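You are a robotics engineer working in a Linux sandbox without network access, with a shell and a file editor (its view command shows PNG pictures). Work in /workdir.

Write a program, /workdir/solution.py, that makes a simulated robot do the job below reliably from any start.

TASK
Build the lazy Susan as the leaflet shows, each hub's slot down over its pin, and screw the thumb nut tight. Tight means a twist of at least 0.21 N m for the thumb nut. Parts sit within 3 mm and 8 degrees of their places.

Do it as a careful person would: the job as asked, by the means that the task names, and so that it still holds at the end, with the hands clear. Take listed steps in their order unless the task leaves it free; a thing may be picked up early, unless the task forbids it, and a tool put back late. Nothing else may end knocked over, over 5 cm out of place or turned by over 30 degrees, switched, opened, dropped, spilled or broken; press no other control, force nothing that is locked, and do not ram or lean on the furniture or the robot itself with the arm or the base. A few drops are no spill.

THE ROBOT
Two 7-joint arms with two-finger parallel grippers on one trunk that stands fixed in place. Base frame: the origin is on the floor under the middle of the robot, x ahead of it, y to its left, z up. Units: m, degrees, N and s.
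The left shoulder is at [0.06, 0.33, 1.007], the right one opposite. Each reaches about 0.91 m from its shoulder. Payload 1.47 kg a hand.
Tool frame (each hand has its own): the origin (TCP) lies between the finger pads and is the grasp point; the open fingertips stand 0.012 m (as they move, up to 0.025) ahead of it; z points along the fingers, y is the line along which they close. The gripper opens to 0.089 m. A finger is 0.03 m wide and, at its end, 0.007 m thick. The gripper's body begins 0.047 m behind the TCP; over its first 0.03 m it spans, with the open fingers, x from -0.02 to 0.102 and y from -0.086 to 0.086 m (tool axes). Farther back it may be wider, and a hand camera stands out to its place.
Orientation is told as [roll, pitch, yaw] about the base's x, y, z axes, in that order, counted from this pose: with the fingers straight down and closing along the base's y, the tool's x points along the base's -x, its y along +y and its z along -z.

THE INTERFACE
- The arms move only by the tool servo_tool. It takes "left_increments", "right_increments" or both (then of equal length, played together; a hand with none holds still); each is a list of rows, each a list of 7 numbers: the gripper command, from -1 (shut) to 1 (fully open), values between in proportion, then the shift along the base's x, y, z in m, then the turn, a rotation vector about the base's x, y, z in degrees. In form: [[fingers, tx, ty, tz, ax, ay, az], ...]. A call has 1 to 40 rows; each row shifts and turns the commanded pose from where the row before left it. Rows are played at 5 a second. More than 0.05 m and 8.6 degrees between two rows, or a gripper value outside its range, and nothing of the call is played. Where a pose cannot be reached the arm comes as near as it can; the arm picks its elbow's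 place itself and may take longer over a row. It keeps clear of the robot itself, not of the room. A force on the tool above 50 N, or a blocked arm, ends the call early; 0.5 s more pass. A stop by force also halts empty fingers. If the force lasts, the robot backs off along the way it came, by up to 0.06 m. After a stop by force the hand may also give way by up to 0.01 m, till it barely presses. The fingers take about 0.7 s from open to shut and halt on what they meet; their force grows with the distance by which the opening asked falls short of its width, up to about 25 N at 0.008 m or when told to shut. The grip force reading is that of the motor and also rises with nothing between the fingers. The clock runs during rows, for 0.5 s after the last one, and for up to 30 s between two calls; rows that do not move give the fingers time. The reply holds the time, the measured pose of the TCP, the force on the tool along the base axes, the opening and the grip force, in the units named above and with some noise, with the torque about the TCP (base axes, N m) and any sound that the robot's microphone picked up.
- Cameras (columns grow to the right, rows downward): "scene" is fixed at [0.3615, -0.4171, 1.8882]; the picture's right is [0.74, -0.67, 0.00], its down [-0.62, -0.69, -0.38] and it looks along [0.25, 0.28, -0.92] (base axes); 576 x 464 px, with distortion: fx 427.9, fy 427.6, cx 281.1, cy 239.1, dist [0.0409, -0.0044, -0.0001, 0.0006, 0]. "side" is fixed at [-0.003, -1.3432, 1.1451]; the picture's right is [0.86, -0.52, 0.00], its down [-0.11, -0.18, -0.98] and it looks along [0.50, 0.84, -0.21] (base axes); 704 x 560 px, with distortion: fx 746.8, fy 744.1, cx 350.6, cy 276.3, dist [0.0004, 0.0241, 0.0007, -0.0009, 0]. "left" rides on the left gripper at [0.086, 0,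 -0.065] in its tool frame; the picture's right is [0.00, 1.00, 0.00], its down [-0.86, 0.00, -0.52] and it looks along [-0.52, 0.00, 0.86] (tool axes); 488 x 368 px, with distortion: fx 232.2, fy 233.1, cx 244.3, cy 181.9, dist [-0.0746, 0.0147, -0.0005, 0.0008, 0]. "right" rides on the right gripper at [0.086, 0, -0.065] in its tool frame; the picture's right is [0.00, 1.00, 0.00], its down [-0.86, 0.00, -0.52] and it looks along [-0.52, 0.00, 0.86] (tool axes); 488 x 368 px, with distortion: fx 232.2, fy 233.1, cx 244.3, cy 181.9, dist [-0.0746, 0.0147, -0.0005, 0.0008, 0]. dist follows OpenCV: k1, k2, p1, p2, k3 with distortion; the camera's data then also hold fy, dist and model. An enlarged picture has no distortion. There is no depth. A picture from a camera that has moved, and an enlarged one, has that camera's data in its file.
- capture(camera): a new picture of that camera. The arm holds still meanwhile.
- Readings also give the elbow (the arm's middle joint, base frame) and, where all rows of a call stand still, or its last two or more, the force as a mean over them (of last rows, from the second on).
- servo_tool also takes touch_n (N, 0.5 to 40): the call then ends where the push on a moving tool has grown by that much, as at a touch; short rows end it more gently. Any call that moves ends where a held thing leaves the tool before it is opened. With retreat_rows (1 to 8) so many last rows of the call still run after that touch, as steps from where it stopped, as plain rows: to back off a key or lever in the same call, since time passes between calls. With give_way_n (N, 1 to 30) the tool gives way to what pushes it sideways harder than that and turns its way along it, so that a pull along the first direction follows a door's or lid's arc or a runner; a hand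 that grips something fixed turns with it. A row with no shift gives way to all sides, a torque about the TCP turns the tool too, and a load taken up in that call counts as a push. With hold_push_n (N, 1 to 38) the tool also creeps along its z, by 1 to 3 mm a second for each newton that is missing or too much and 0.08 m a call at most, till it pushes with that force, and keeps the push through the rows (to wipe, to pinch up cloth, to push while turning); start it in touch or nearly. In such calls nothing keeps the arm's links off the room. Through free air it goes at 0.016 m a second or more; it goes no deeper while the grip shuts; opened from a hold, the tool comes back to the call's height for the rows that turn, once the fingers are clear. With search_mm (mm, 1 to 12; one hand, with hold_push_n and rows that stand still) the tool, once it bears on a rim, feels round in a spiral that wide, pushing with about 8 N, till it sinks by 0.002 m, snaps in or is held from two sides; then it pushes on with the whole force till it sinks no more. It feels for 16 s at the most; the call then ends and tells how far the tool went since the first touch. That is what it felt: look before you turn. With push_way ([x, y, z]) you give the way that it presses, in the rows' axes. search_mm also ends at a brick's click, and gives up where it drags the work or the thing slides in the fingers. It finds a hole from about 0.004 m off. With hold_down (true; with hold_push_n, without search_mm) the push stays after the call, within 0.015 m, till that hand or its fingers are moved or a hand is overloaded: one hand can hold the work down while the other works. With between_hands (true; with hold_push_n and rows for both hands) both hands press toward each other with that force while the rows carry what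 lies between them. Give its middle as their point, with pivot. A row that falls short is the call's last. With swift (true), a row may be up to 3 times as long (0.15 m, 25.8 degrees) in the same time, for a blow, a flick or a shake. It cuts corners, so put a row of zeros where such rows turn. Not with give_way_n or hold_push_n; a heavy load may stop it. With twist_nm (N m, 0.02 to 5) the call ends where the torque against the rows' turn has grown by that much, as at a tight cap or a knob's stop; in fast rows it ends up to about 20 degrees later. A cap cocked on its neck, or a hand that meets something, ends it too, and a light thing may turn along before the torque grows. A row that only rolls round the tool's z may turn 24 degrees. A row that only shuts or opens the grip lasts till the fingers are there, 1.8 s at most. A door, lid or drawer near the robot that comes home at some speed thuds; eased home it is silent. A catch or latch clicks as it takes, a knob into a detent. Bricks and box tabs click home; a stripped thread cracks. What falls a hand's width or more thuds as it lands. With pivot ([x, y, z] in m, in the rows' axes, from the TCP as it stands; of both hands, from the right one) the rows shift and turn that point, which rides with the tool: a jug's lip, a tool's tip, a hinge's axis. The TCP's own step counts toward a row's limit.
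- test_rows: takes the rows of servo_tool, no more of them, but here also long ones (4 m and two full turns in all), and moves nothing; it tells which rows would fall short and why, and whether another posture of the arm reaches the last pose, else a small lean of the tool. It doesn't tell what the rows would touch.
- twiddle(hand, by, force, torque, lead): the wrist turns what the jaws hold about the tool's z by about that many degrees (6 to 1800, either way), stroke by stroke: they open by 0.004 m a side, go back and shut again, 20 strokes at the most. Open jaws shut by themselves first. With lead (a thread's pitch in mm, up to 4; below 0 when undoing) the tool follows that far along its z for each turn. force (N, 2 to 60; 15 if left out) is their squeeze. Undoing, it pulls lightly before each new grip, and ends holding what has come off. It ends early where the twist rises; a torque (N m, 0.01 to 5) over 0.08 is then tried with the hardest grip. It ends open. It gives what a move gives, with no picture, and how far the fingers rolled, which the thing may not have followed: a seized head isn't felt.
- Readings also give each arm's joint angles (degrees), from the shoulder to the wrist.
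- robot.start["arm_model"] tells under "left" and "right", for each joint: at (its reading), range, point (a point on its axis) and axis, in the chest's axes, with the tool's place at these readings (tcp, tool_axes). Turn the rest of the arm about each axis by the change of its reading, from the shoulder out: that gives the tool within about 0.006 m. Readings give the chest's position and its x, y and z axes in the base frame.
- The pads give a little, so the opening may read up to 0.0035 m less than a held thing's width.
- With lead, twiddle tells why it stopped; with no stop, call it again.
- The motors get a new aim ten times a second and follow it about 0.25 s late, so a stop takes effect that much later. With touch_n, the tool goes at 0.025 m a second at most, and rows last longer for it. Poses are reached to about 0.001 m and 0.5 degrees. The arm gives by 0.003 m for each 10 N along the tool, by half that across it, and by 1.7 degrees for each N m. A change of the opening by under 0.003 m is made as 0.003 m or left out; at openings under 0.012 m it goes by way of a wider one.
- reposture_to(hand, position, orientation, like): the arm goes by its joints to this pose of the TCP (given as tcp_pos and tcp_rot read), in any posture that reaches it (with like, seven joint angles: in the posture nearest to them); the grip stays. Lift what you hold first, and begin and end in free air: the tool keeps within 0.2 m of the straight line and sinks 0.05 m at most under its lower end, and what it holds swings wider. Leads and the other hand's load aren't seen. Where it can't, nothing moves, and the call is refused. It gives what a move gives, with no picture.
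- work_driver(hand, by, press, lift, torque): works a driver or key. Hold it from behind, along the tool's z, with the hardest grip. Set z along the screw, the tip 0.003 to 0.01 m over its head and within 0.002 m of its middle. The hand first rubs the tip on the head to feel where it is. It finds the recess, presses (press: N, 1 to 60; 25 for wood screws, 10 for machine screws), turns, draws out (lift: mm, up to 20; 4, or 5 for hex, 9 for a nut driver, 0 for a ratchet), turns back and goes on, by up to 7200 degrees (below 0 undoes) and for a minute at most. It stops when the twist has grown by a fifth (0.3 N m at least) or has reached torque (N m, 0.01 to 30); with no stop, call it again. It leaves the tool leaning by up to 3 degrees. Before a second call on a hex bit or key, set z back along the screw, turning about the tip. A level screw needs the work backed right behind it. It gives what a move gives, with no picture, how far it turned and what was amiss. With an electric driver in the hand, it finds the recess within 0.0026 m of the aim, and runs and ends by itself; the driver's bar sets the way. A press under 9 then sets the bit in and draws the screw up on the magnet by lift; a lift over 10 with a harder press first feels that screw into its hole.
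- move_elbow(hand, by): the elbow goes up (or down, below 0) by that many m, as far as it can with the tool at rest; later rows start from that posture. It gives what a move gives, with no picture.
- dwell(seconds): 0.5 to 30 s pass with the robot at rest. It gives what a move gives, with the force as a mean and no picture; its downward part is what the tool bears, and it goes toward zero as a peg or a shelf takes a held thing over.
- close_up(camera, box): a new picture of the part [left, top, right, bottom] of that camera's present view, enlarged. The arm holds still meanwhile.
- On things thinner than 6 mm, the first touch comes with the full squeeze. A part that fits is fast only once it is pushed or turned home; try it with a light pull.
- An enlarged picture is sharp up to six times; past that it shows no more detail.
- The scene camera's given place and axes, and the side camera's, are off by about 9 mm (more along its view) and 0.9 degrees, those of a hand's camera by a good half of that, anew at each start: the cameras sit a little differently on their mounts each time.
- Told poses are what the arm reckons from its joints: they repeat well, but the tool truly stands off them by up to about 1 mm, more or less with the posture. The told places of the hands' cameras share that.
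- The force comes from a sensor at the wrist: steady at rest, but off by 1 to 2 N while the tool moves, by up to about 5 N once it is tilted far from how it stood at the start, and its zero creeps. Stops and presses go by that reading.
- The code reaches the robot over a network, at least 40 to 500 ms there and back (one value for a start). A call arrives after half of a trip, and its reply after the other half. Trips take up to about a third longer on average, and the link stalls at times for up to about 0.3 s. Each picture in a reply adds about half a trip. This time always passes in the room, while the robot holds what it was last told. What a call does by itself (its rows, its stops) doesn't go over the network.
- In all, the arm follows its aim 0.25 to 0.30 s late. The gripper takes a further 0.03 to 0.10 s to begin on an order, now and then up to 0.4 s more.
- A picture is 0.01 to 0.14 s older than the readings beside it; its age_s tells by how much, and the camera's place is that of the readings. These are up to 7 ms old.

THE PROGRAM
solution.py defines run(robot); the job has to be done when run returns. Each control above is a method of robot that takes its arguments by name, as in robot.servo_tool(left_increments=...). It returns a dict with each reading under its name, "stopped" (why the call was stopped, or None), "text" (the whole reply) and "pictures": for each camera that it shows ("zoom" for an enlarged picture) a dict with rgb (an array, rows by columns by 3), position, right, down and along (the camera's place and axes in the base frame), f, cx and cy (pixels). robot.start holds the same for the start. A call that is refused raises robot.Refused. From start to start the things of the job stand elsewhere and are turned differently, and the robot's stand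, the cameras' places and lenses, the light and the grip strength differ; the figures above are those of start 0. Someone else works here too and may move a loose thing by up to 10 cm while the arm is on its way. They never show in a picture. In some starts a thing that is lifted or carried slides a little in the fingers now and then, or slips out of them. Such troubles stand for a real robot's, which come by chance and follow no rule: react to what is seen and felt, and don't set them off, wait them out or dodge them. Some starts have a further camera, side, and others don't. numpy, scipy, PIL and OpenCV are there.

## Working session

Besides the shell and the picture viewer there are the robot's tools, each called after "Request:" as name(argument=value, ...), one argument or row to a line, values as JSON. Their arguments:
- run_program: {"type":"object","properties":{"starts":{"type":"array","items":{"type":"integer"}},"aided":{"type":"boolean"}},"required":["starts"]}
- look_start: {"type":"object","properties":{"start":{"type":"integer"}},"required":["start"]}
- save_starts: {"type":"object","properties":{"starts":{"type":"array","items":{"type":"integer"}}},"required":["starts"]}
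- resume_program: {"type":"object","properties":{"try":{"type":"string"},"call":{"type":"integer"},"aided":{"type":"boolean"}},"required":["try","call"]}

Start 0 reads:
time: 0.0
left_tcp_pos: [0.4761, 0.2424, 1.0017]
left_tcp_rot: [0.0, -0.1, 0.1]
left_ft_force: [0.0, 0.0, 0.0]
left_moment: [0.0, 0.0, 0.0]
left_opening: 0.0889
left_grasp_force: 0.1
left_joint angles: [89.6, -29.4, -65.7, 120.2, -27.7, 74.6, -145.1]
left_elbow: [0.1071, 0.455, 1.273]
right_tcp_pos: [0.3752, -0.1102, 1.0706]
right_tcp_rot: [-0.1, 0.1, 0.1]
right_ft_force: [0.0, 0.0, 0.0]
right_moment: [0.0, 0.0, 0.0]
right_opening: 0.0889
right_grasp_force: 0.1
right_joint angles: [56.3, -19.4, -17.8, 118.4, -6.0, 80.3, -139.7]
right_elbow: [0.0459, -0.381, 1.3]
chest position: [-0.0, 0.0002, 1.007]
chest axes: [[1.0, 0.0, 0.0], [0.0, 1.0, 0.0], [0.0, 0.0, 1.0]]
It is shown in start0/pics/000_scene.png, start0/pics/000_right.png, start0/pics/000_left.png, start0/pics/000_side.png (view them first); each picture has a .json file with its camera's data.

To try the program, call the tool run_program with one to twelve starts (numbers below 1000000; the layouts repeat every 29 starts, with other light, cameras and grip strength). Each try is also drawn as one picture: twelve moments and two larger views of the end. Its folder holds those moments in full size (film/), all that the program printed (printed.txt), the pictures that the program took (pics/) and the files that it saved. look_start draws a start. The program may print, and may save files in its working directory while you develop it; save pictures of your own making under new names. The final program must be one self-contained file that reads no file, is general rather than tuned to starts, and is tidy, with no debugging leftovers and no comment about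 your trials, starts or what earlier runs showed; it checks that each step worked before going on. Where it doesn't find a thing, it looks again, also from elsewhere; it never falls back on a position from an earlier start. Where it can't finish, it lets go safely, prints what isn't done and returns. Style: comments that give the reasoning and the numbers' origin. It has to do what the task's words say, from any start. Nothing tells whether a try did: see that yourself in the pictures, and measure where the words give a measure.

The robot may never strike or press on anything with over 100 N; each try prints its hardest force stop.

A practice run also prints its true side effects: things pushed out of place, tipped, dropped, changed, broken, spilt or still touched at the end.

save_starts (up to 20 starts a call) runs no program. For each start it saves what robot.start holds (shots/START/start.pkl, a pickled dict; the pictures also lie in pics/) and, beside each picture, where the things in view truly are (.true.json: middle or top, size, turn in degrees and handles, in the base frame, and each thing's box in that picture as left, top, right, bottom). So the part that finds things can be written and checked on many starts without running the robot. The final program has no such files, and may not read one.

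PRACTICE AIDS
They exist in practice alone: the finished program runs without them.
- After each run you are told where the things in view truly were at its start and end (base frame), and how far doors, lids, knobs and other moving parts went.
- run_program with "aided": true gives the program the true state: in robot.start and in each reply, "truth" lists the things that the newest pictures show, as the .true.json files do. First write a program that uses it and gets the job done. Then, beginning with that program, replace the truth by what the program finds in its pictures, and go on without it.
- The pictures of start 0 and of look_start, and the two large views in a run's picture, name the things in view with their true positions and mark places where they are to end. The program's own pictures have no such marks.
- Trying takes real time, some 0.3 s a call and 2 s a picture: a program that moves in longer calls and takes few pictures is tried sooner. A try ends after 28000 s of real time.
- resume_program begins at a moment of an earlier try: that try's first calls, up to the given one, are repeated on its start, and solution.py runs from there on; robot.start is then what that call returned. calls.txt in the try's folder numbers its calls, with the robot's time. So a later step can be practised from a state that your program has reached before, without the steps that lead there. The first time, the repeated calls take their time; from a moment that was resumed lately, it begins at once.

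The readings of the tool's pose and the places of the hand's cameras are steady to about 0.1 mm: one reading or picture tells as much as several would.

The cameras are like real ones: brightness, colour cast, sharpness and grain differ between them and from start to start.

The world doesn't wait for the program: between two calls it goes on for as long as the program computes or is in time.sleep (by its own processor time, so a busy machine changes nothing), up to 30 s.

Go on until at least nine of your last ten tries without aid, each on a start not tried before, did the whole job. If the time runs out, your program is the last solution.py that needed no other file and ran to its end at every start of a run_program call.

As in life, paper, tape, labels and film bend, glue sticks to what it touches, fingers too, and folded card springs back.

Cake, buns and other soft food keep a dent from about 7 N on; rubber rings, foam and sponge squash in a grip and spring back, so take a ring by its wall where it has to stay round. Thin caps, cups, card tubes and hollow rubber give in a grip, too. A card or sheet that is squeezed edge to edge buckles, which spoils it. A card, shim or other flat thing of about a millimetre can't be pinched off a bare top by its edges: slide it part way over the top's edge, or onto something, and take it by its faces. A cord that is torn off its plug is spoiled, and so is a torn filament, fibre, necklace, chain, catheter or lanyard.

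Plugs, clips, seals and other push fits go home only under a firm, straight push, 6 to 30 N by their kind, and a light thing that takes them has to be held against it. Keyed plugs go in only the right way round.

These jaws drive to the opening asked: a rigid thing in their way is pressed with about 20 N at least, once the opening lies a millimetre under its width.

```bash
cd /workdir && ls -laR . | head -60 && for f in start0/pics/*.json; do echo $f; cat $f; echo; done; nproc; free -g; python3 -c "import cv2, scipy, numpy; print(cv2.__version__, scipy.__version__, numpy.__version__)"
```

```text
.:
total 16
drwxr-xr-x  4 agent agent 4096 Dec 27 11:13 .
drwxr-xr-x 22 root  root  4096 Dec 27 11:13 ..
drwxr-xr-x  2 agent agent 4096 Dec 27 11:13 pics
drwxr-xr-x  3 agent agent 4096 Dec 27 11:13 start0

./pics:
total 8
drwxr-xr-x 2 agent agent 4096 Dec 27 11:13 .
drwxr-xr-x 4 agent agent 4096 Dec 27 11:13 ..

./start0:
total 12
drwxr-xr-x 3 agent agent 4096 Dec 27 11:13 .
drwxr-xr-x 4 agent agent 4096 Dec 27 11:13 ..
drwxr-xr-x 2 agent agent 4096 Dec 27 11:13 pics

./start0/pics:
total 1380
drwxr-xr-x 2 agent agent   4096 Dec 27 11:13 .
drwxr-xr-x 3 agent agent   4096 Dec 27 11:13 ..
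-rw-r--r-- 1 agent agent    273 Jan  1  1970 000_left.json
-rw-r--r-- 1 agent agent 223844 Jan  1  1970 000_left.png
-rw-r--r-- 1 agent agent    277 Jan  1  1970 000_right.json
-rw-r--r-- 1 agent agent 258206 Jan  1  1970 000_right.png
-rw-r--r-- 1 agent agent    278 Jan  1  1970 000_scene.json
-rw-r--r-- 1 agent agent 410292 Jan  1  1970 000_scene.png
-rw-r--r-- 1 agent agent    277 Jan  1  1970 000_side.json
-rw-r--r-- 1 agent agent 487304 Jan  1  1970 000_side.png
start0/pics/000_left.json
{"position": [0.3898, 0.2422, 1.0666], "right": [0.0006, 1.0, 0.0012], "down": [0.8555, -0.0011, 0.5178], "along": [0.5178, 0.0007, -0.8555], "f": 232.2, "cx": 244.3, "cy": 181.9, "fy": 233.1, "dist": [-0.0746, 0.0147, -0.0005, 0.0008, 0], "model": "radial", "age_s": 0.05}
start0/pics/000_right.json
{"position": [0.2886, -0.1099, 1.1343], "right": [-0.0001, 1.0, -0.0006], "down": [0.8566, 0.0003, 0.5161], "along": [0.5161, -0.0004, -0.8566], "f": 232.2, "cx": 244.3, "cy": 181.9, "fy": 233.1, "dist": [-0.0746, 0.0147, -0.0005, 0.0008, 0], "model": "radial", "age_s": 0.048}
start0/pics/000_scene.json
{"position": [0.3615, -0.4171, 1.8882], "right": [0.7449, -0.6672, 0.0], "down": [-0.6168, -0.6887, -0.3811], "along": [0.2542, 0.2839, -0.9245], "f": 427.9, "cx": 281.1, "cy": 239.1, "fy": 427.6, "dist": [0.0409, -0.0044, -0.0001, 0.0006, 0], "model": "radial", "age_s": 0.051}
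start0/pics/000_side.json
{"position": [-0.003, -1.3432, 1.1451], "right": [0.8565, -0.5161, 0.0], "down": [-0.1105, -0.1834, -0.9768], "along": [0.5041, 0.8367, -0.2141], "f": 746.8, "cx": 350.6, "cy": 276.3, "fy": 744.1, "dist": [0.0004, 0.0241, 0.0007, -0.0009, 0], "model": "radial", "age_s": 0.062}
2
               total        used        free      shared  buff/cache   available
Mem:               3           0           3           0           0           3
Swap:              0           0           0
4.12.0 1.16.1 2.3.5
```

View /workdir/start0/pics/000_scene.png

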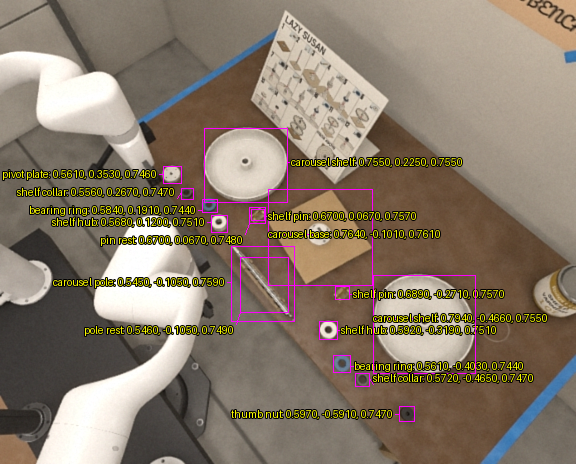

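View /workdir/start0/pics/000_right.png

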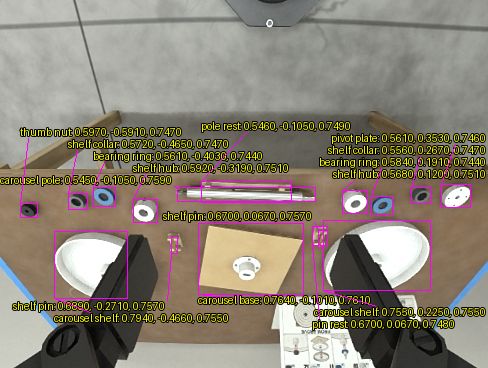

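View /workdir/start0/pics/000_left.png

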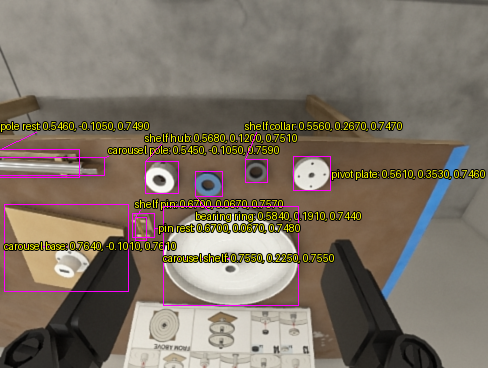

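View /workdir/start0/pics/000_side.png

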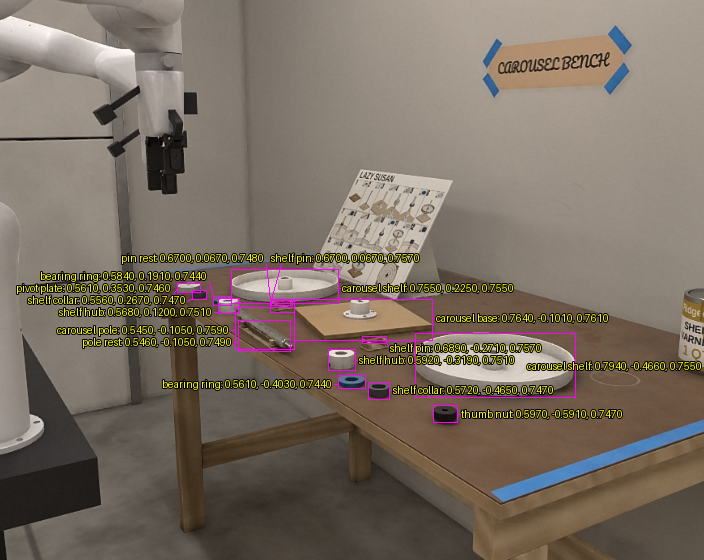

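Request:
save_starts(
  starts=[0,1,2,3,4,5,6,7,8,9,10,11,12,13,14,15,16,17,18,19],
)

```text
shots/0: start.pkl, pics/000_scene.true.json, pics/000_right.true.json, pics/000_left.true.json, pics/000_side.true.json
shots/1: start.pkl, pics/000_scene.true.json, pics/000_right.true.json, pics/000_left.true.json, pics/000_side.true.json
shots/2: start.pkl, pics/000_scene.true.json, pics/000_right.true.json, pics/000_left.true.json, pics/000_side.true.json
shots/3: start.pkl, pics/000_scene.true.json, pics/000_right.true.json, pics/000_left.true.json, pics/000_side.true.json
shots/4: start.pkl, pics/000_scene.true.json, pics/000_right.true.json, pics/000_left.true.json, pics/000_side.true.json
shots/5: start.pkl, pics/000_scene.true.json, pics/000_right.true.json, pics/000_left.true.json, pics/000_side.true.json
shots/6: start.pkl, pics/000_scene.true.json, pics/000_right.true.json, pics/000_left.true.json, pics/000_side.true.json
shots/7: start.pkl, pics/000_scene.true.json, pics/000_right.true.json, pics/000_left.true.json, pics/000_side.true.json
shots/8: start.pkl, pics/000_scene.true.json, pics/000_right.true.json, pics/000_left.true.json, pics/000_side.true.json
shots/9: start.pkl, pics/000_scene.true.json, pics/000_right.true.json, pics/000_left.true.json, pics/000_side.true.json
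shots/10: start.pkl, pics/000_scene.true.json, pics/000_right.true.json, pics/000_left.true.json, pics/000_side.true.json
shots/11: start.pkl, pics/000_scene.true.json, pics/000_right.true.json, pics/000_left.true.json, pics/000_side.true.json
shots/12: start.pkl, pics/000_scene.true.json, pics/000_right.true.json, pics/000_left.true.json, pics/000_side.true.json
shots/13: start.pkl, pics/000_scene.true.json, pics/000_right.true.json, pics/000_left.true.json, pics/000_side.true.json
shots/14: start.pkl, pics/000_scene.true.json, pics/000_right.true.json, pics/000_left.true.json, pics/000_side.true.json
shots/15: start.pkl, pics/000_scene.true.json, pics/000_right.true.json, pics/000_left.true.json, pics/000_side.true.json
shots/16: start.pkl, pics/000_scene.true.json, pics/000_right.true.json, pics/000_left.true.json, pics/000_side.true.json
shots/17: start.pkl, pics/000_scene.true.json, pics/000_right.true.json, pics/000_left.true.json, pics/000_side.true.json
shots/18: start.pkl, pics/000_scene.true.json, pics/000_right.true.json, pics/000_left.true.json, pics/000_side.true.json
shots/19: start.pkl, pics/000_scene.true.json, pics/000_right.true.json, pics/000_left.true.json, pics/000_side.true.json
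```

Request:
save_starts(
  starts=[20,21,22,23,24,25,26,27,28,29,30,31],
)

```text
shots/20: start.pkl, pics/000_scene.true.json, pics/000_right.true.json, pics/000_left.true.json, pics/000_side.true.json
shots/21: start.pkl, pics/000_scene.true.json, pics/000_right.true.json, pics/000_left.true.json, pics/000_side.true.json
shots/22: start.pkl, pics/000_scene.true.json, pics/000_right.true.json, pics/000_left.true.json, pics/000_side.true.json
shots/23: start.pkl, pics/000_scene.true.json, pics/000_right.true.json, pics/000_left.true.json, pics/000_side.true.json
shots/24: start.pkl, pics/000_scene.true.json, pics/000_right.true.json, pics/000_left.true.json, pics/000_side.true.json
shots/25: start.pkl, pics/000_scene.true.json, pics/000_right.true.json, pics/000_left.true.json, pics/000_side.true.json
shots/26: start.pkl, pics/000_scene.true.json, pics/000_right.true.json, pics/000_left.true.json, pics/000_side.true.json
shots/27: start.pkl, pics/000_scene.true.json, pics/000_right.true.json, pics/000_left.true.json, pics/000_side.true.json
shots/28: start.pkl, pics/000_scene.true.json, pics/000_right.true.json, pics/000_left.true.json, pics/000_side.true.json
shots/29: start.pkl, pics/000_scene.true.json, pics/000_right.true.json, pics/000_left.true.json, pics/000_side.true.json
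shots/30: start.pkl, pics/000_scene.true.json, pics/000_right.true.json, pics/000_left.true.json, pics/000_side.true.json
shots/31: start.pkl, pics/000_scene.true.json, pics/000_right.true.json, pics/000_left.true.json, pics/000_side.true.json
```

```bash
cd /workdir && ls -R shots/0 && cat shots/0/pics/000_scene.true.json && python3 -c "
import pickle
d=pickle.load(open('shots/0/start.pkl','rb'))
for k,v in d.items():
    if k=='pictures':
        for c,p in v.items(): print(c,{a:(b if a!='rgb' else b.shape) for a,b in p.items()})
    else: print(k,repr(v))
"
```

```text
shots/0:
pics
start.pkl

shots/0/pics:
000_left.json
000_left.png
000_left.true.json
000_right.json
000_right.png
000_right.true.json
000_scene.json
000_scene.png
000_scene.true.json
000_side.json
000_side.png
000_side.true.json
{"time_s": 0.0, "things": [{"name": "carousel base", "centre": [0.764, -0.101, 0.761], "size": [0.22, 0.22, 0.042], "yaw": -102.0, "tilt": 0, "foot_top_z": [0.74, 0.782], "box": [268, 189, 372, 285]}, {"name": "carousel pole", "centre": [0.545, -0.105, 0.759], "size": [0.019, 0.019, 0.271], "yaw": -2.0, "tilt": 90, "foot_top_z": [0.749, 0.77], "box": [231, 246, 294, 321]}, {"name": "shelf pin", "centre": [0.67, 0.067, 0.757], "size": [0.006, 0.006, 0.05], "yaw": -88.0, "tilt": 90, "foot_top_z": [0.753, 0.76], "box": [251, 209, 264, 220]}, {"name": "shelf hub", "centre": [0.568, 0.12, 0.751], "size": [0.044, 0.044, 0.022], "yaw": -99.0, "tilt": 0, "foot_top_z": [0.74, 0.762], "box": [211, 215, 227, 232]}, {"name": "bearing ring", "centre": [0.584, 0.191, 0.744], "size": [0.042, 0.042, 0.008], "yaw": -106.0, "tilt": 0, "foot_top_z": [0.74, 0.748], "box": [202, 199, 217, 212]}, {"name": "carousel shelf", "centre": [0.755, 0.225, 0.755], "size": [0.256, 0.256, 0.03], "yaw": -90.0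, "tilt": 0, "foot_top_z": [0.74, 0.77], "box": [204, 128, 287, 202]}, {"name": "shelf collar", "centre": [0.556, 0.267, 0.747], "size": [0.032, 0.032, 0.014], "yaw": -101.0, "tilt": 0, "foot_top_z": [0.74, 0.754], "box": [181, 188, 193, 199]}, {"name": "shelf pin", "centre": [0.689, -0.271, 0.757], "size": [0.006, 0.006, 0.05], "yaw": -87.0, "tilt": 90, "foot_top_z": [0.753, 0.76], "box": [335, 286, 349, 299]}, {"name": "shelf hub", "centre": [0.592, -0.319, 0.751], "size": [0.044, 0.044, 0.022], "yaw": -93.0, "tilt": 0, "foot_top_z": [0.74, 0.762], "box": [319, 321, 337, 339]}, {"name": "bearing ring", "centre": [0.561, -0.403, 0.744], "size": [0.042, 0.042, 0.008], "yaw": -95.0, "tilt": 0, "foot_top_z": [0.74, 0.748], "box": [333, 355, 350, 372]}, {"name": "carousel shelf", "centre": [0.794, -0.466, 0.755], "size": [0.256, 0.256, 0.03], "yaw": -99.0, "tilt": 0, "foot_top_z": [0.74, 0.77], "box": [373, 275, 475, 373]}, {"name": "shelf collar", "centre": [0.572, -0.465, 0.747], "size": [0.032, 0.032, 0.014], "yaw": -90.0, "tilt": 0, "foot_top_z": [0.74, 0.754], "box": [355, 373, 369, 386]}, {"name": "pivot plate", "centre": [0.561, 0.353, 0.746], "size": [0.054, 0.054, 0.012], "yaw": -84.0, "tilt": 0, "foot_top_z": [0.74, 0.752], "box": [163, 166, 181, 183]}, {"name": "thumb nut", "centre": [0.597, -0.591, 0.747], "size": [0.032, 0.032, 0.015], "yaw": -68.0, "tilt": 0, "foot_top_z": [0.74, 0.755], "box": [399, 406, 414, 421]}, {"name": "pin rest", "centre": [0.67, 0.067, 0.748], "size": [0.028, 0.044, 0.017], "yaw": -88.0, "tilt": 0, "foot_top_z": [0.74, 0.757], "box": [249, 207, 265, 223]}, {"name": "pole rest", "centre": [0.546, -0.105, 0.749], "size": [0.18, 0.032, 0.018], "yaw": -92.0, "tilt": 0, "foot_top_z": [0.74, 0.758], "box": [240, 257, 288, 312]}]}stopped None
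text 'time: 0.0\nleft_tcp_pos: [0.4761, 0.2424, 1.0017]\nleft_tcp_rot: [0.0, -0.1, 0.1]\nleft_ft_force: [0.0, 0.0, 0.0]\nleft_moment: [0.0, 0.0, 0.0]\nleft_opening: 0.0889\nleft_grasp_force: 0.1\nleft_joint angles: [89.6, -29.4, -65.7, 120.2, -27.7, 74.6, -145.1]\nleft_elbow: [0.1071, 0.455, 1.273]\nright_tcp_pos: [0.3752, -0.1102, 1.0706]\nright_tcp_rot: [-0.1, 0.1, 0.1]\nright_ft_force: [0.0, 0.0, 0.0]\nright_moment: [0.0, 0.0, 0.0]\nright_opening: 0.0889\nright_grasp_force: 0.1\nright_joint angles: [56.3, -19.4, -17.8, 118.4, -6.0, 80.3, -139.7]\nright_elbow: [0.0459, -0.381, 1.3]\nchest position: [-0.0, 0.0002, 1.007]\nchest axes: [[1.0, 0.0, 0.0], [0.0, 1.0, 0.0], [0.0, 0.0, 1.0]]'
time 0.0
left_tcp_pos [0.4761, 0.2424, 1.0017]
left_tcp_rot [0.0, -0.1, 0.1]
left_ft_force [0.0, 0.0, 0.0]
left_moment [0.0, 0.0, 0.0]
left_opening 0.0889
left_grasp_force 0.1
left_joint angles [89.6, -29.4, -65.7, 120.2, -27.7, 74.6, -145.1]
left_elbow [0.1071, 0.455, 1.273]
right_tcp_pos [0.3752, -0.1102, 1.0706]
right_tcp_rot [-0.1, 0.1, 0.1]
right_ft_force [0.0, 0.0, 0.0]
right_moment [0.0, 0.0, 0.0]
right_opening 0.0889
right_grasp_force 0.1
right_joint angles [56.3, -19.4, -17.8, 118.4, -6.0, 80.3, -139.7]
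right_elbow [0.0459, -0.381, 1.3]
chest position [-0.0, 0.0002, 1.007]
chest axes [[1.0, 0.0, 0.0], [0.0, 1.0, 0.0], [0.0, 0.0, 1.0]]
scene {'position': array([ 0.3615, -0.4171,  1.8882]), 'right': array([ 0.7449, -0.6672,  0.    ]), 'down': array([-0.6168, -0.6887, -0.3811]), 'along': array([ 0.2542,  0.2839, -0.9245]), 'f': 427.9, 'cx': 281.1, 'cy': 239.1, 'fy': 427.6, 'dist': array([ 0.0409, -0.0044, -0.0001,  0.0006,  0.    ]), 'model': 'radial', 'age_s': 0.051, 'rgb': (464, 576, 3)}
right {'position': array([ 0.2886, -0.1099,  1.1343]), 'right': array([-1.e-04,  1.e+00, -6.e-04]), 'down': array([8.566e-01, 3.000e-04, 5.161e-01]), 'along': array([ 5.161e-01, -4.000e-04, -8.566e-01]), 'f': 232.2, 'cx': 244.3, 'cy': 181.9, 'fy': 233.1, 'dist': array([-0.0746,  0.0147, -0.0005,  0.0008,  0.    ]), 'model': 'radial', 'age_s': 0.048, 'rgb': (368, 488, 3)}
left {'position': array([0.3898, 0.2422, 1.0666]), 'right': array([6.0e-04, 1.0e+00, 1.2e-03]), 'down': array([ 0.8555, -0.0011,  0.5178]), 'along': array([ 5.178e-01,  7.000e-04, -8.555e-01]), 'f': 232.2, 'cx': 244.3, 'cy': 181.9, 'fy': 233.1, 'dist': array([-0.0746,  0.0147, -0.0005,  0.0008,  0.    ]), 'model': 'radial', 'age_s': 0.05, 'rgb': (368, 488, 3)}
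side {'position': array([-0.003 , -1.3432,  1.1451]), 'right': array([ 0.8565, -0.5161,  0.    ]), 'down': array([-0.1105, -0.1834, -0.9768]), 'along': array([ 0.5041,  0.8367, -0.2141]), 'f': 746.8, 'cx': 350.6, 'cy': 276.3, 'fy': 744.1, 'dist': array([ 0.0004,  0.0241,  0.0007, -0.0009,  0.    ]), 'model': 'radial', 'age_s': 0.062, 'rgb': (560, 704, 3)}
arm_model {'left': {'at': [89.6, -29.35, -65.75, 120.23, -27.67, 74.61, -145.1], 'range': [[-175.0, 175.0], [-116.0, 118.0], [-175.0, 175.0], [-3.0, 181.0], [-175.0, 175.0], [-95.0, 178.0], [-175.0, 175.0]], 'point': [[0.06, 0.33, 0.0], [0.06, 0.33, 0.0], [0.059, 0.4736, 0.2554], [0.107, 0.4552, 0.266], [0.4136, 0.2857, 0.2415], [0.4136, 0.2857, 0.2415], [0.476, 0.2423, 0.1445]], 'axis': [[0.0, 0.0, -1.0], [1.0, 0.007, 0.0], [0.0034, -0.4902, -0.8716], [0.4052, 0.7975, -0.4469], [-0.7916, 0.5506, 0.2648], [0.5713, 0.8208, 0.001], [-0.0011, -0.0005, 1.0]], 'slides': [False, False, False, False, False, False, False], 'tcp': [0.4762, 0.2424, -0.0053], 'tool_axes': [[-1.0, -0.0011, -0.0011], [-0.0011, 1.0, 0.0005], [0.0011, 0.0005, -1.0]]}, 'right': {'at': [56.3, -19.4, -17.83, 118.42, -5.95, 80.27, -139.66], 'range': [[-175.0, 175.0], [-116.0, 118.0], [-175.0, 175.0], [-3.0, 181.0], [-175.0, 175.0], [-95.0, 178.0], [-175.0, 175.0]], 'point': [[0.06, -0.33, 0.0], [0.06, -0.33, 0.0], [0.006, -0.411, 0.2764], [0.0455, -0.3807, 0.293], [0.3176, -0.1593, 0.3104], [0.3176, -0.1593, 0.3104], [0.3753, -0.1102, 0.2133]], 'axis': [[0.0, 0.0, 1.0], [-0.8319, 0.5549, 0.0], [-0.1843, -0.2764, 0.9432], [-0.6317, 0.7685, 0.1017], [0.75, 0.6391, -0.1708], [-0.6487, 0.7611, -0.0005], [-0.001, -0.0015, -1.0]], 'slides': [False, False, False, False, False, False, False], 'tcp': [0.3752, -0.1104, 0.0635], 'tool_axes': [[-1.0, -0.0017, 0.001],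 [-0.0017, 1.0, -0.0015], [-0.001, -0.0015, -1.0]]}}
```

```bash
cd /workdir && python3 -c "
from PIL import Image
import numpy as np
for k,(a,b) in enumerate([(0,12),(12,24),(24,32)]):
    ims=[Image.open(f'shots/{i}/pics/000_scene.png').convert('RGB') for i in range(a,b)]
    W=Image.new('RGB',(576*4,464*3))
    for j,im in enumerate(ims): W.paste(im,((j%4)*576,(j//4)*464))
    W.save(f'pics/scenes{k}.png')
    print([im.size for im in ims])
"
python3 - <<'E'
import json,pickle,glob
for i in range(32):
    d=pickle.load(open(f'/workdir/shots/{i}/start.pkl','rb'))
    print(i,list(d['pictures'].keys()),d['left_tcp_pos'],d['left_tcp_rot'],d['right_tcp_pos'],d['right_tcp_rot'],d['chest position'],d['pictures']['scene']['position'], d['pictures']['left']['f'], d['pictures']['right']['f'])
E
```

```text
[(576, 464), (576, 464), (576, 464), (576, 464), (576, 464), (576, 464), (576, 464), (576, 464), (576, 464), (576, 464), (576, 464), (576, 464)]
[(576, 464), (576, 464), (576, 464), (576, 464), (576, 464), (576, 464), (576, 464), (576, 464), (576, 464), (576, 464), (576, 464), (576, 464)]
[(576, 464), (576, 464), (576, 464), (576, 464), (576, 464), (576, 464), (576, 464), (576, 464)]
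0 ['scene', 'right', 'left', 'side'] [0.4761, 0.2424, 1.0017] [0.0, -0.1, 0.1] [0.3752, -0.1102, 1.0706] [-0.1, 0.1, 0.1] [-0.0, 0.0002, 1.007] [ 0.3615 -0.4171  1.8882] 232.2 232.2
1 ['scene', 'right', 'left', 'side'] [0.4187, 0.1979, 1.017] [0.0, 0.0, 0.1] [0.4436, -0.1321, 1.0519] [0.0, 0.0, 0.0] [-0.0001, -0.0, 1.0072] [ 0.4204 -0.0387  1.9275] 232.2 232.2
2 ['scene', 'right', 'left', 'side'] [0.3971, 0.2382, 1.0797] [0.0, 0.0, 0.0] [0.4238, -0.1869, 1.023] [0.0, -0.1, -0.1] [0.0001, 0.0, 1.007] [ 0.4348 -0.1523  1.9545] 232.2 232.2
3 ['scene', 'right', 'left', 'side'] [0.4882, 0.2535, 1.0023] [0.0, 0.0, 0.0] [0.4447, -0.1276, 1.0003] [0.1, 0.1, -0.1] [0.0, -0.0002, 1.0069] [ 0.4354 -0.2153  1.9402] 232.2 232.2
4 ['scene', 'right', 'left', 'side'] [0.4184, 0.1976, 1.0656] [0.1, 0.0, -0.1] [0.3667, -0.1373, 1.0815] [0.0, 0.0, 0.0] [-0.0001, -0.0, 1.0069] [ 0.3834 -0.3551  1.8843] 232.2 232.2
5 ['scene', 'right', 'left', 'side'] [0.4724, 0.2497, 0.99] [0.0, -0.1, 0.1] [0.448, -0.1159, 1.0442] [0.0, 0.0, 0.0] [0.0, 0.0001, 1.007] [ 0.7265 -0.1195  1.97  ] 232.2 232.2
6 ['scene', 'right', 'left', 'side'] [0.4746, 0.2459, 0.9788] [0.1, -0.1, 0.0] [0.3678, -0.1324, 1.0846] [0.0, 0.0, 0.3] [0.0002, 0.0, 1.0072] [ 0.5045 -0.019   1.9609] 232.2 232.2
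7 ['scene', 'right', 'left', 'side'] [0.4475, 0.2426, 0.9822] [0.0, -0.1, -0.1] [0.4266, -0.1805, 1.0411] [0.0, -0.1, -0.1] [-0.0001, 0.0001, 1.007] [ 0.6666 -0.0288  1.9672] 232.2 232.2
8 ['scene', 'right', 'left', 'side'] [0.4215, 0.1917, 1.0799] [0.0, 0.0, 0.0] [0.4468, -0.1216, 1.0568] [0.0, 0.0, 0.0] [-0.0, -0.0001, 1.0069] [ 0.4292 -0.1533  1.9469] 232.2 232.2
9 ['scene', 'right', 'left', 'side'] [0.4337, 0.1614, 1.0294] [0.0, 0.0, 0.0] [0.4175, -0.1997, 1.0696] [0.0, 0.0, -0.1] [-0.0, 0.0, 1.007] [0.3091 0.3067 2.2286] 232.2 232.2
10 ['scene', 'right', 'left', 'side'] [0.4308, 0.1697, 1.0589] [0.0, -0.1, -0.1] [0.4388, -0.1486, 1.0579] [0.1, -0.1, -0.1] [0.0001, 0.0, 1.007] [ 0.8042 -0.107   1.9672] 232.2 232.2
11 ['scene', 'right', 'left', 'side'] [0.4301, 0.1704, 1.0139] [0.0, 0.0, -0.1] [0.4409, -0.141, 1.0267] [0.0, 0.0, 0.0] [0.0002, -0.0001, 1.0069] [ 0.5132 -0.2099  1.9168] 232.2 232.2
12 ['scene', 'right', 'left', 'side'] [0.4554, 0.2255, 0.9995] [0.0, -0.1, 0.0] [0.4849, -0.224, 1.0057] [0.0, 0.0, -0.1] [0.0002, 0.0002, 1.0068] [ 0.5257 -0.098   1.9562] 232.2 232.2
13 ['scene', 'right', 'left', 'side'] [0.4166, 0.2019, 1.0703] [0.1, 0.0, 0.0] [0.4238, -0.1866, 1.01] [0.0, -0.1, 0.0] [-0.0001, 0.0, 1.0069] [0.3319 0.0904 1.9483] 232.2 232.2
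14 ['scene', 'right', 'left', 'side'] [0.4922, 0.2071, 0.9996] [0.0, -0.1, 0.0] [0.435, -0.1584, 1.0518] [-0.1, -0.1, -0.1] [-0.0001, -0.0001, 1.0071] [ 0.5745 -0.1385  1.8983] 232.2 232.2
15 ['scene', 'right', 'left', 'side'] [0.4358, 0.1564, 1.0012] [0.0, 0.0, 0.0] [0.4214, -0.1914, 1.0662] [0.0, -0.1, 0.0] [0.0, -0.0, 1.007] [0.3439 0.3632 2.2013] 232.2 232.2
16 ['scene', 'right', 'left', 'side'] [0.415, 0.2047, 1.0881] [0.0, 0.0, 0.0] [0.521, -0.2407, 0.9941] [-0.1, 0.0, 0.0] [-0.0, -0.0002, 1.0068] [1.0489 0.0864 1.9018] 232.2 232.2
17 ['scene', 'right', 'left', 'side'] [0.4064, 0.2208, 1.0573] [0.1, -0.1, -0.2] [0.4379, -0.1494, 1.0092] [0.0, 0.0, 0.0] [0.0001, 0.0002, 1.0069] [0.4199 0.1901 1.9046] 232.2 232.2
18 ['scene', 'right', 'left', 'side'] [0.429, 0.1738, 1.0335] [0.0, 0.0, 0.0] [0.5303, -0.2211, 0.9941] [0.0, 0.0, -0.1] [-0.0, 0.0001, 1.0069] [ 0.5087 -0.377   1.9054] 232.2 232.2
19 ['scene', 'right', 'left', 'side'] [0.4203, 0.1929, 1.0212] [0.0, 0.0, -0.1] [0.4273, -0.1783, 1.0606] [0.1, -0.1, 0.0] [-0.0001, -0.0, 1.0071] [ 0.3692 -0.2992  1.9284] 232.2 232.2
20 ['scene', 'right', 'left', 'side'] [0.4347, 0.1602, 1.0539] [0.0, 0.0, 0.0] [0.4175, -0.1995, 1.0438] [0.0, -0.1, 0.0] [0.0, -0.0001, 1.007] [0.452  0.2236 1.867 ] 232.2 232.2
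21 ['scene', 'right', 'left', 'side'] [0.4529, 0.2591, 1.0481] [0.0, 0.0, -0.2] [0.427, -0.1781, 1.0314] [0.0, 0.0, 0.0] [-0.0, -0.0, 1.0071] [ 0.3816 -0.1752  1.9164] 232.2 232.2
22 ['scene', 'right', 'left', 'side'] [0.4591, 0.2383, 0.9876] [0.0, 0.0, 0.0] [0.4198, -0.1958, 1.0094] [-0.1, 0.0, 0.0] [0.0, -0.0001, 1.0069] [ 0.4709 -0.4369  1.9224] 232.2 232.2
23 ['scene', 'right', 'left', 'side'] [0.4215, 0.1913, 1.0534] [0.0, 0.0, 0.0] [0.3783, -0.1003, 1.0805] [0.0, 0.0, 0.0] [-0.0001, 0.0002, 1.007] [0.468  0.1667 1.863 ] 232.2 232.2
24 ['scene', 'right', 'left', 'side'] [0.4253, 0.1833, 1.0053] [0.0, 0.0, 0.0] [0.4444, -0.1291, 1.0064] [0.0, 0.0, 0.0] [0.0002, -0.0, 1.007] [0.4428 0.0916 1.8858] 232.2 232.2
25 ['scene', 'right', 'left', 'side'] [0.4494, 0.2172, 1.0583] [0.0, 0.0, 0.0] [0.4144, -0.2056, 1.0795] [-0.1, 0.0, 0.1] [-0.0001, 0.0, 1.007] [ 0.2932 -0.2702  1.8905] 232.2 232.2
26 ['scene', 'right', 'left', 'side'] [0.4604, 0.224, 1.0097] [0.0, 0.0, 0.0] [0.4236, -0.1867, 1.0332] [0.0, 0.0, 0.0] [0.0001, 0.0, 1.007] [0.4863 0.0312 1.9419] 232.2 232.2
27 ['scene', 'right', 'left', 'side'] [0.3667, 0.1357, 1.0825] [0.0, 0.0, -0.1] [0.4274, -0.1788, 1.0173] [0.0, 0.0, -0.1] [0.0001, 0.0001, 1.0069] [ 0.3311 -0.3246  1.8488] 232.2 232.2
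28 ['scene', 'right', 'left', 'side'] [0.4306, 0.1701, 1.0112] [0.0, 0.0, 0.0] [0.3709, -0.125, 1.0772] [0.0, 0.0, 0.0] [-0.0002, 0.0001, 1.0073] [ 0.4008 -0.1664  1.9383] 232.2 232.2
29 ['scene', 'right', 'left', 'side'] [0.428, 0.1764, 1.0271] [-0.1, 0.0, 0.0] [0.3751, -0.1117, 1.0804] [0.0, 0.0, 0.0] [-0.0001, 0.0, 1.0069] [ 0.3561 -0.2773  1.9197] 232.2 232.2
30 ['scene', 'right', 'left', 'side'] [0.4222, 0.191, 1.0868] [0.0, -0.1, 0.0] [0.4435, -0.1328, 1.0045] [-0.1, 0.1, 0.0] [0.0001, 0.0001, 1.007] [ 0.509  -0.1192  1.9461] 232.2 232.2
31 ['scene', 'right', 'left', 'side'] [0.3653, 0.1405, 1.0836] [0.0, 0.0, 0.0] [0.4264, -0.1812, 1.0698] [0.0, -0.1, -0.1] [0.0, 0.0, 1.0068] [ 0.6666 -0.1897  1.9713] 232.2 232.2
```

View /workdir/pics/scenes0.png

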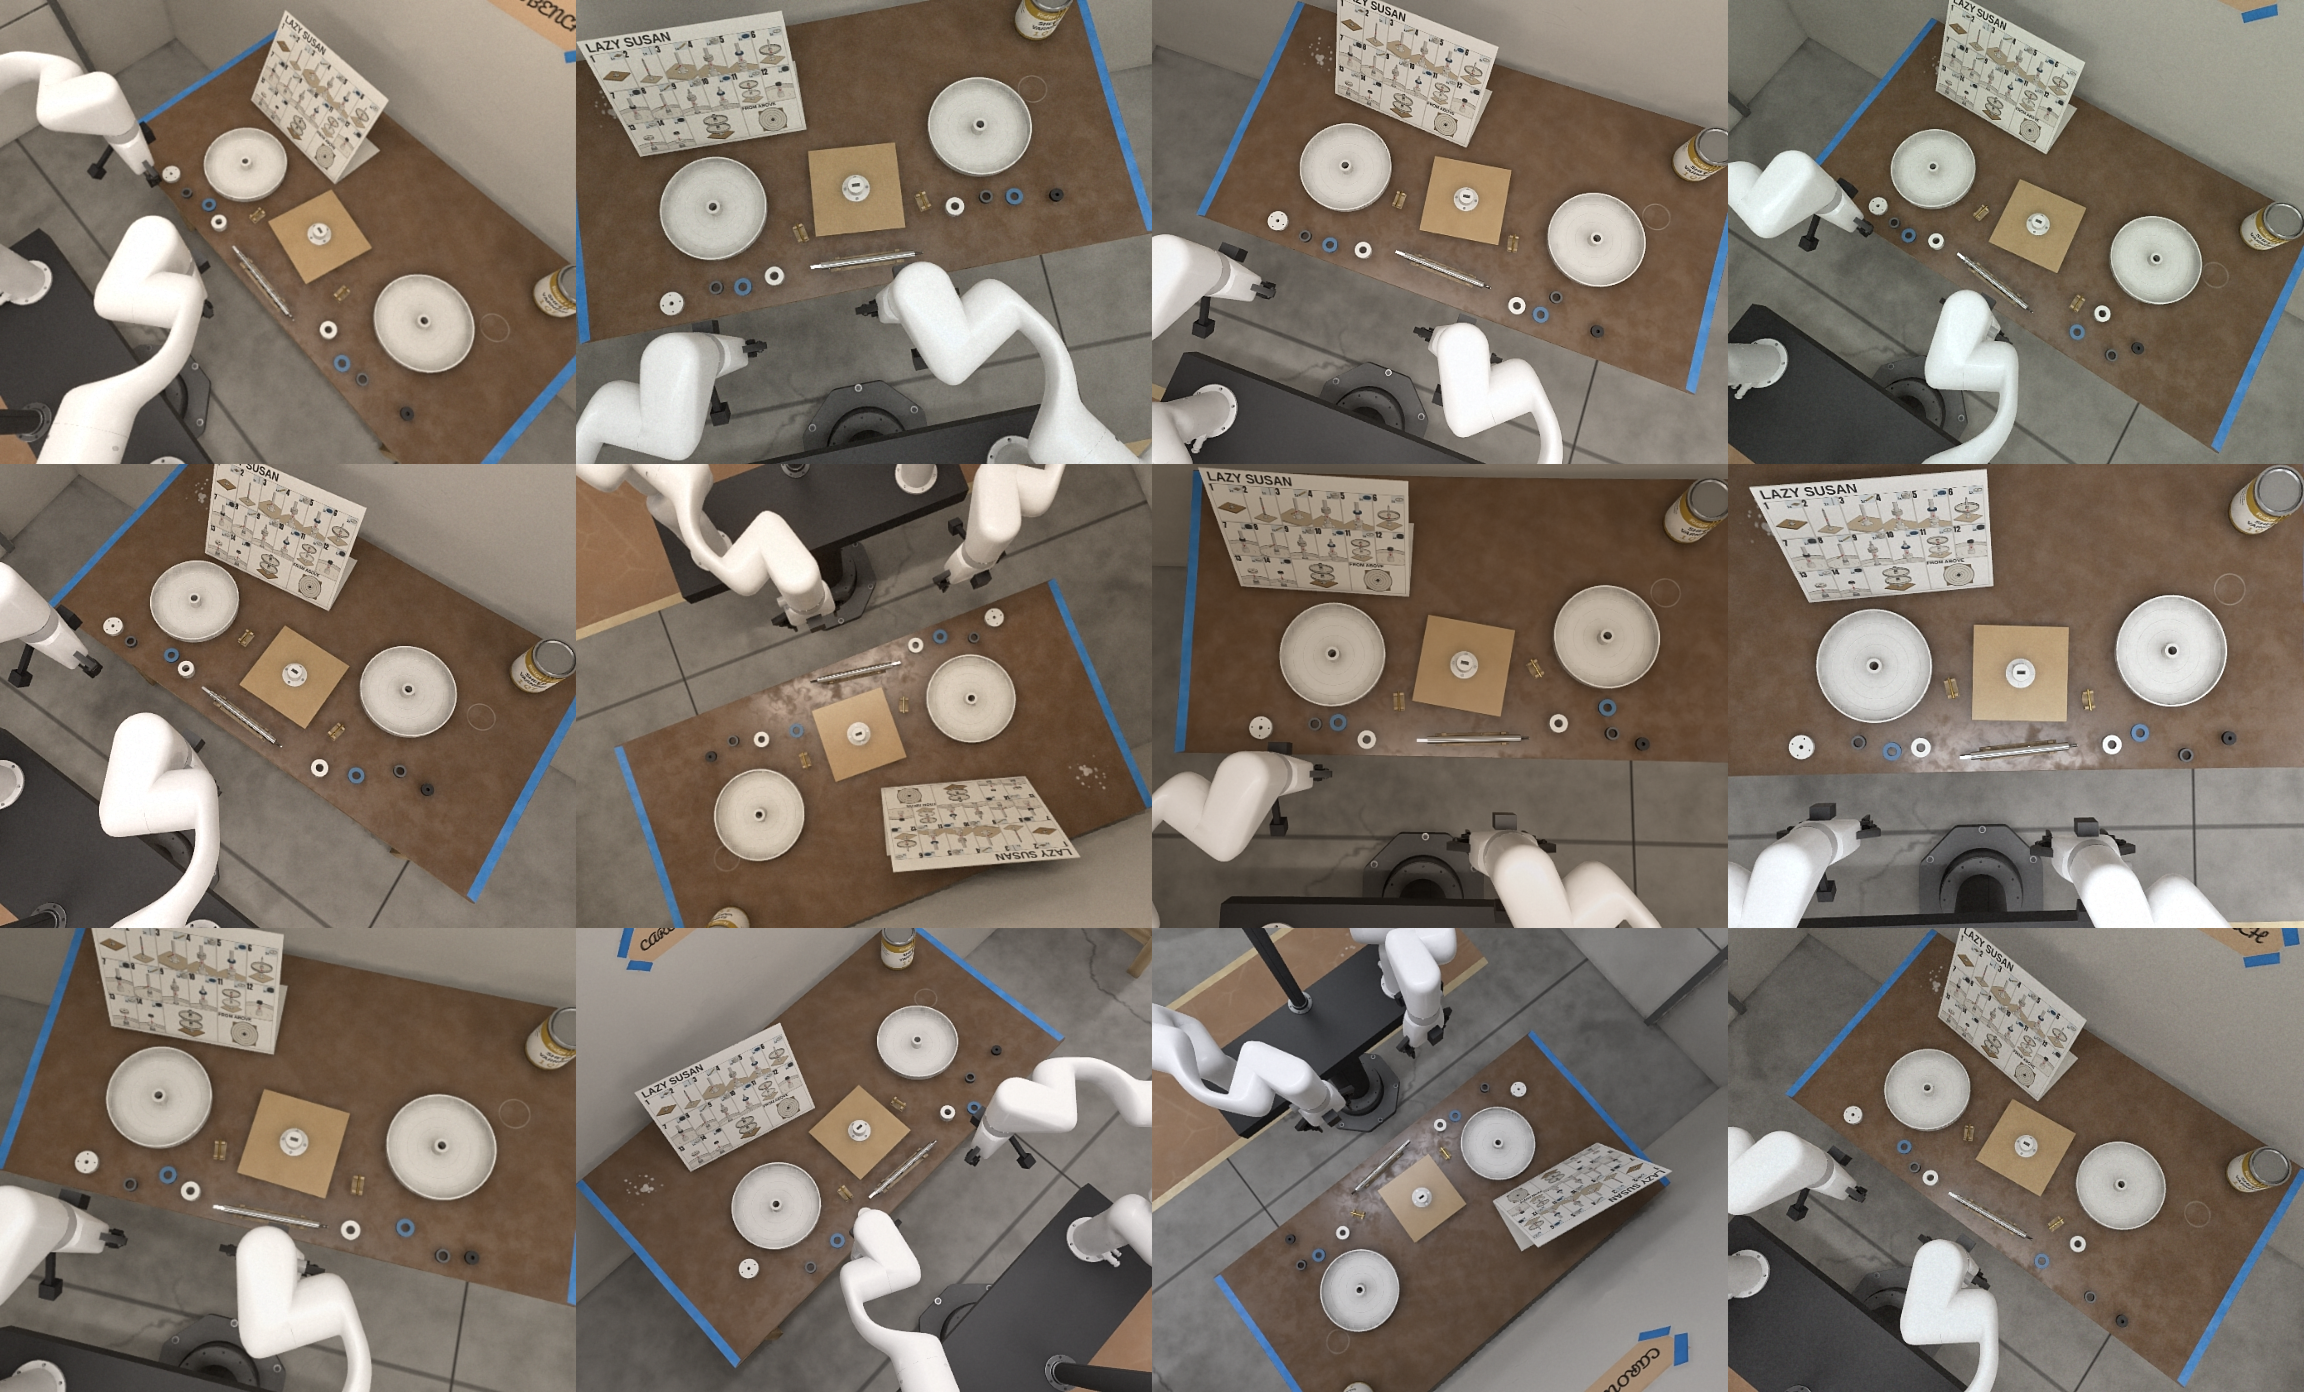

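```bash
cd /workdir && python3 - <<'E'
import json,pickle,glob,collections,numpy as np
S=collections.defaultdict(list)
for i in range(32):
    T={}
    for c in ['scene','left','right','side']:
        for t in json.load(open(f'shots/{i}/pics/000_{c}.true.json'))['things']:
            T[(t['name'],tuple(t['centre']))]=t
    b=[t for t in T.values() if t['name']=='carousel base'][0]
    for t in T.values():
        side='L' if t['centre'][1]>b['centre'][1] else 'R'
        if t['name'] in('carousel base','carousel pole','pole rest'): side=''
        S[t['name']+side].append(t['centre']+[t['yaw'],t['tilt']]+t['size'])
np.set_printoptions(precision=3,suppress=True,linewidth=200)
for k,v in sorted(S.items()):
    v=np.array(v); print(k,len(v)); print('   ',v.min(0)); print('   ',v.max(0))
E
cat > solution.py <<'E'
import numpy as np, pickle
from PIL import Image
def proj(p,P):
    d=np.array(P)-p['position']
    x=d@p['right']/(d@p['along']); y=d@p['down']/(d@p['along'])
    r2=x*x+y*y; k=p.get('dist',[0]*5)
    s=1+k[0]*r2+k[1]*r2*r2
    return p['cx']+p['f']*x*s, p['cy']+p['f']*y*s
def run(robot):
    print(robot.start['truth'])
    n=0
    def cu(cam,box):
        r=robot.close_up(camera=cam,box=[int(b) for b in box])
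        print(r['text'], {k:(v if k!='rgb' else v.shape) for k,v in r['pictures']['zoom'].items()})
    cu('scene',[10,0,270,140])
    for x in (20,95,170):
        for y in (10,70):
            cu('scene',[x,y,x+96,y+77])
E
```

```text
bearing ringL 32
    [   0.549    0.143    0.744 -114.       0.       0.042    0.042    0.008]
    [  0.607   0.215   0.744 -65.      0.      0.042   0.042   0.008]
bearing ringR 32
    [   0.549   -0.488    0.744 -117.       0.       0.042    0.042    0.008]
    [  0.671  -0.276   0.744 -53.      0.      0.042   0.042   0.008]
carousel base 32
    [   0.72    -0.125    0.761 -104.       0.       0.22     0.22     0.042]
    [  0.802  -0.075   0.761 -81.      0.      0.22    0.22    0.042]
carousel pole 32
    [ 0.545 -0.143  0.759 -9.    90.     0.019  0.019  0.271]
    [ 0.592 -0.06   0.759  8.    90.     0.019  0.019  0.271]
carousel shelfL 32
    [  0.754   0.225   0.755 -98.      0.      0.256   0.256   0.03 ]
    [  0.799   0.268   0.755 -83.      0.      0.256   0.256   0.03 ]
carousel shelfR 32
    [   0.751   -0.474    0.755 -116.       0.       0.256    0.256    0.03 ]
    [  0.876  -0.362   0.755 -67.      0.      0.256   0.256   0.03 ]
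pin restL 12
    [   0.59     0.038    0.748 -112.       0.       0.028    0.044    0.017]
    [  0.703   0.079   0.748 -59.      0.      0.028   0.044   0.017]
pin restR 18
    [   0.595   -0.311    0.748 -109.       0.       0.028    0.044    0.017]
    [  0.725  -0.231   0.748 -54.      0.      0.028   0.044   0.017]
pivot plateL 32
    [   0.557    0.331    0.746 -123.       0.       0.054    0.054    0.012]
    [  0.699   0.418   0.746 -76.      0.      0.054   0.054   0.012]
pole rest 32
    [  0.546  -0.142   0.749 -99.      0.      0.18    0.032   0.018]
    [  0.593  -0.06    0.749 -82.      0.      0.18    0.032   0.018]
shelf collarL 32
    [   0.546    0.143    0.747 -115.       0.       0.032    0.032    0.014]
    [  0.596   0.322   0.747 -53.      0.      0.032   0.032   0.014]
shelf collarR 32
    [   0.542   -0.55     0.747 -127.       0.       0.032    0.032    0.014]
    [  0.678  -0.353   0.747 -61.      0.      0.032   0.032   0.014]
shelf hubL 32
    [   0.548    0.06     0.751 -109.       0.       0.044    0.044    0.022]
    [  0.596   0.139   0.751 -62.      0.      0.044   0.044   0.022]
shelf hubR 32
    [   0.56    -0.408    0.751 -115.       0.       0.044    0.044    0.022]
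    [  0.664  -0.27    0.751 -69.      0.      0.044   0.044   0.022]
shelf pinL 32
    [   0.59     0.038    0.757 -112.      90.       0.006    0.006    0.05 ]
    [  0.756   0.08    0.757 -59.     90.      0.006   0.006   0.05 ]
shelf pinR 32
    [   0.595   -0.312    0.757 -110.      90.       0.006    0.006    0.05 ]
    [  0.758  -0.232   0.757 -54.     90.      0.006   0.006   0.05 ]
thumb nutR 32
    [   0.545   -0.612    0.747 -125.       0.       0.032    0.032    0.015]
    [  0.703  -0.427   0.747 -57.      0.      0.032   0.032   0.015]
```

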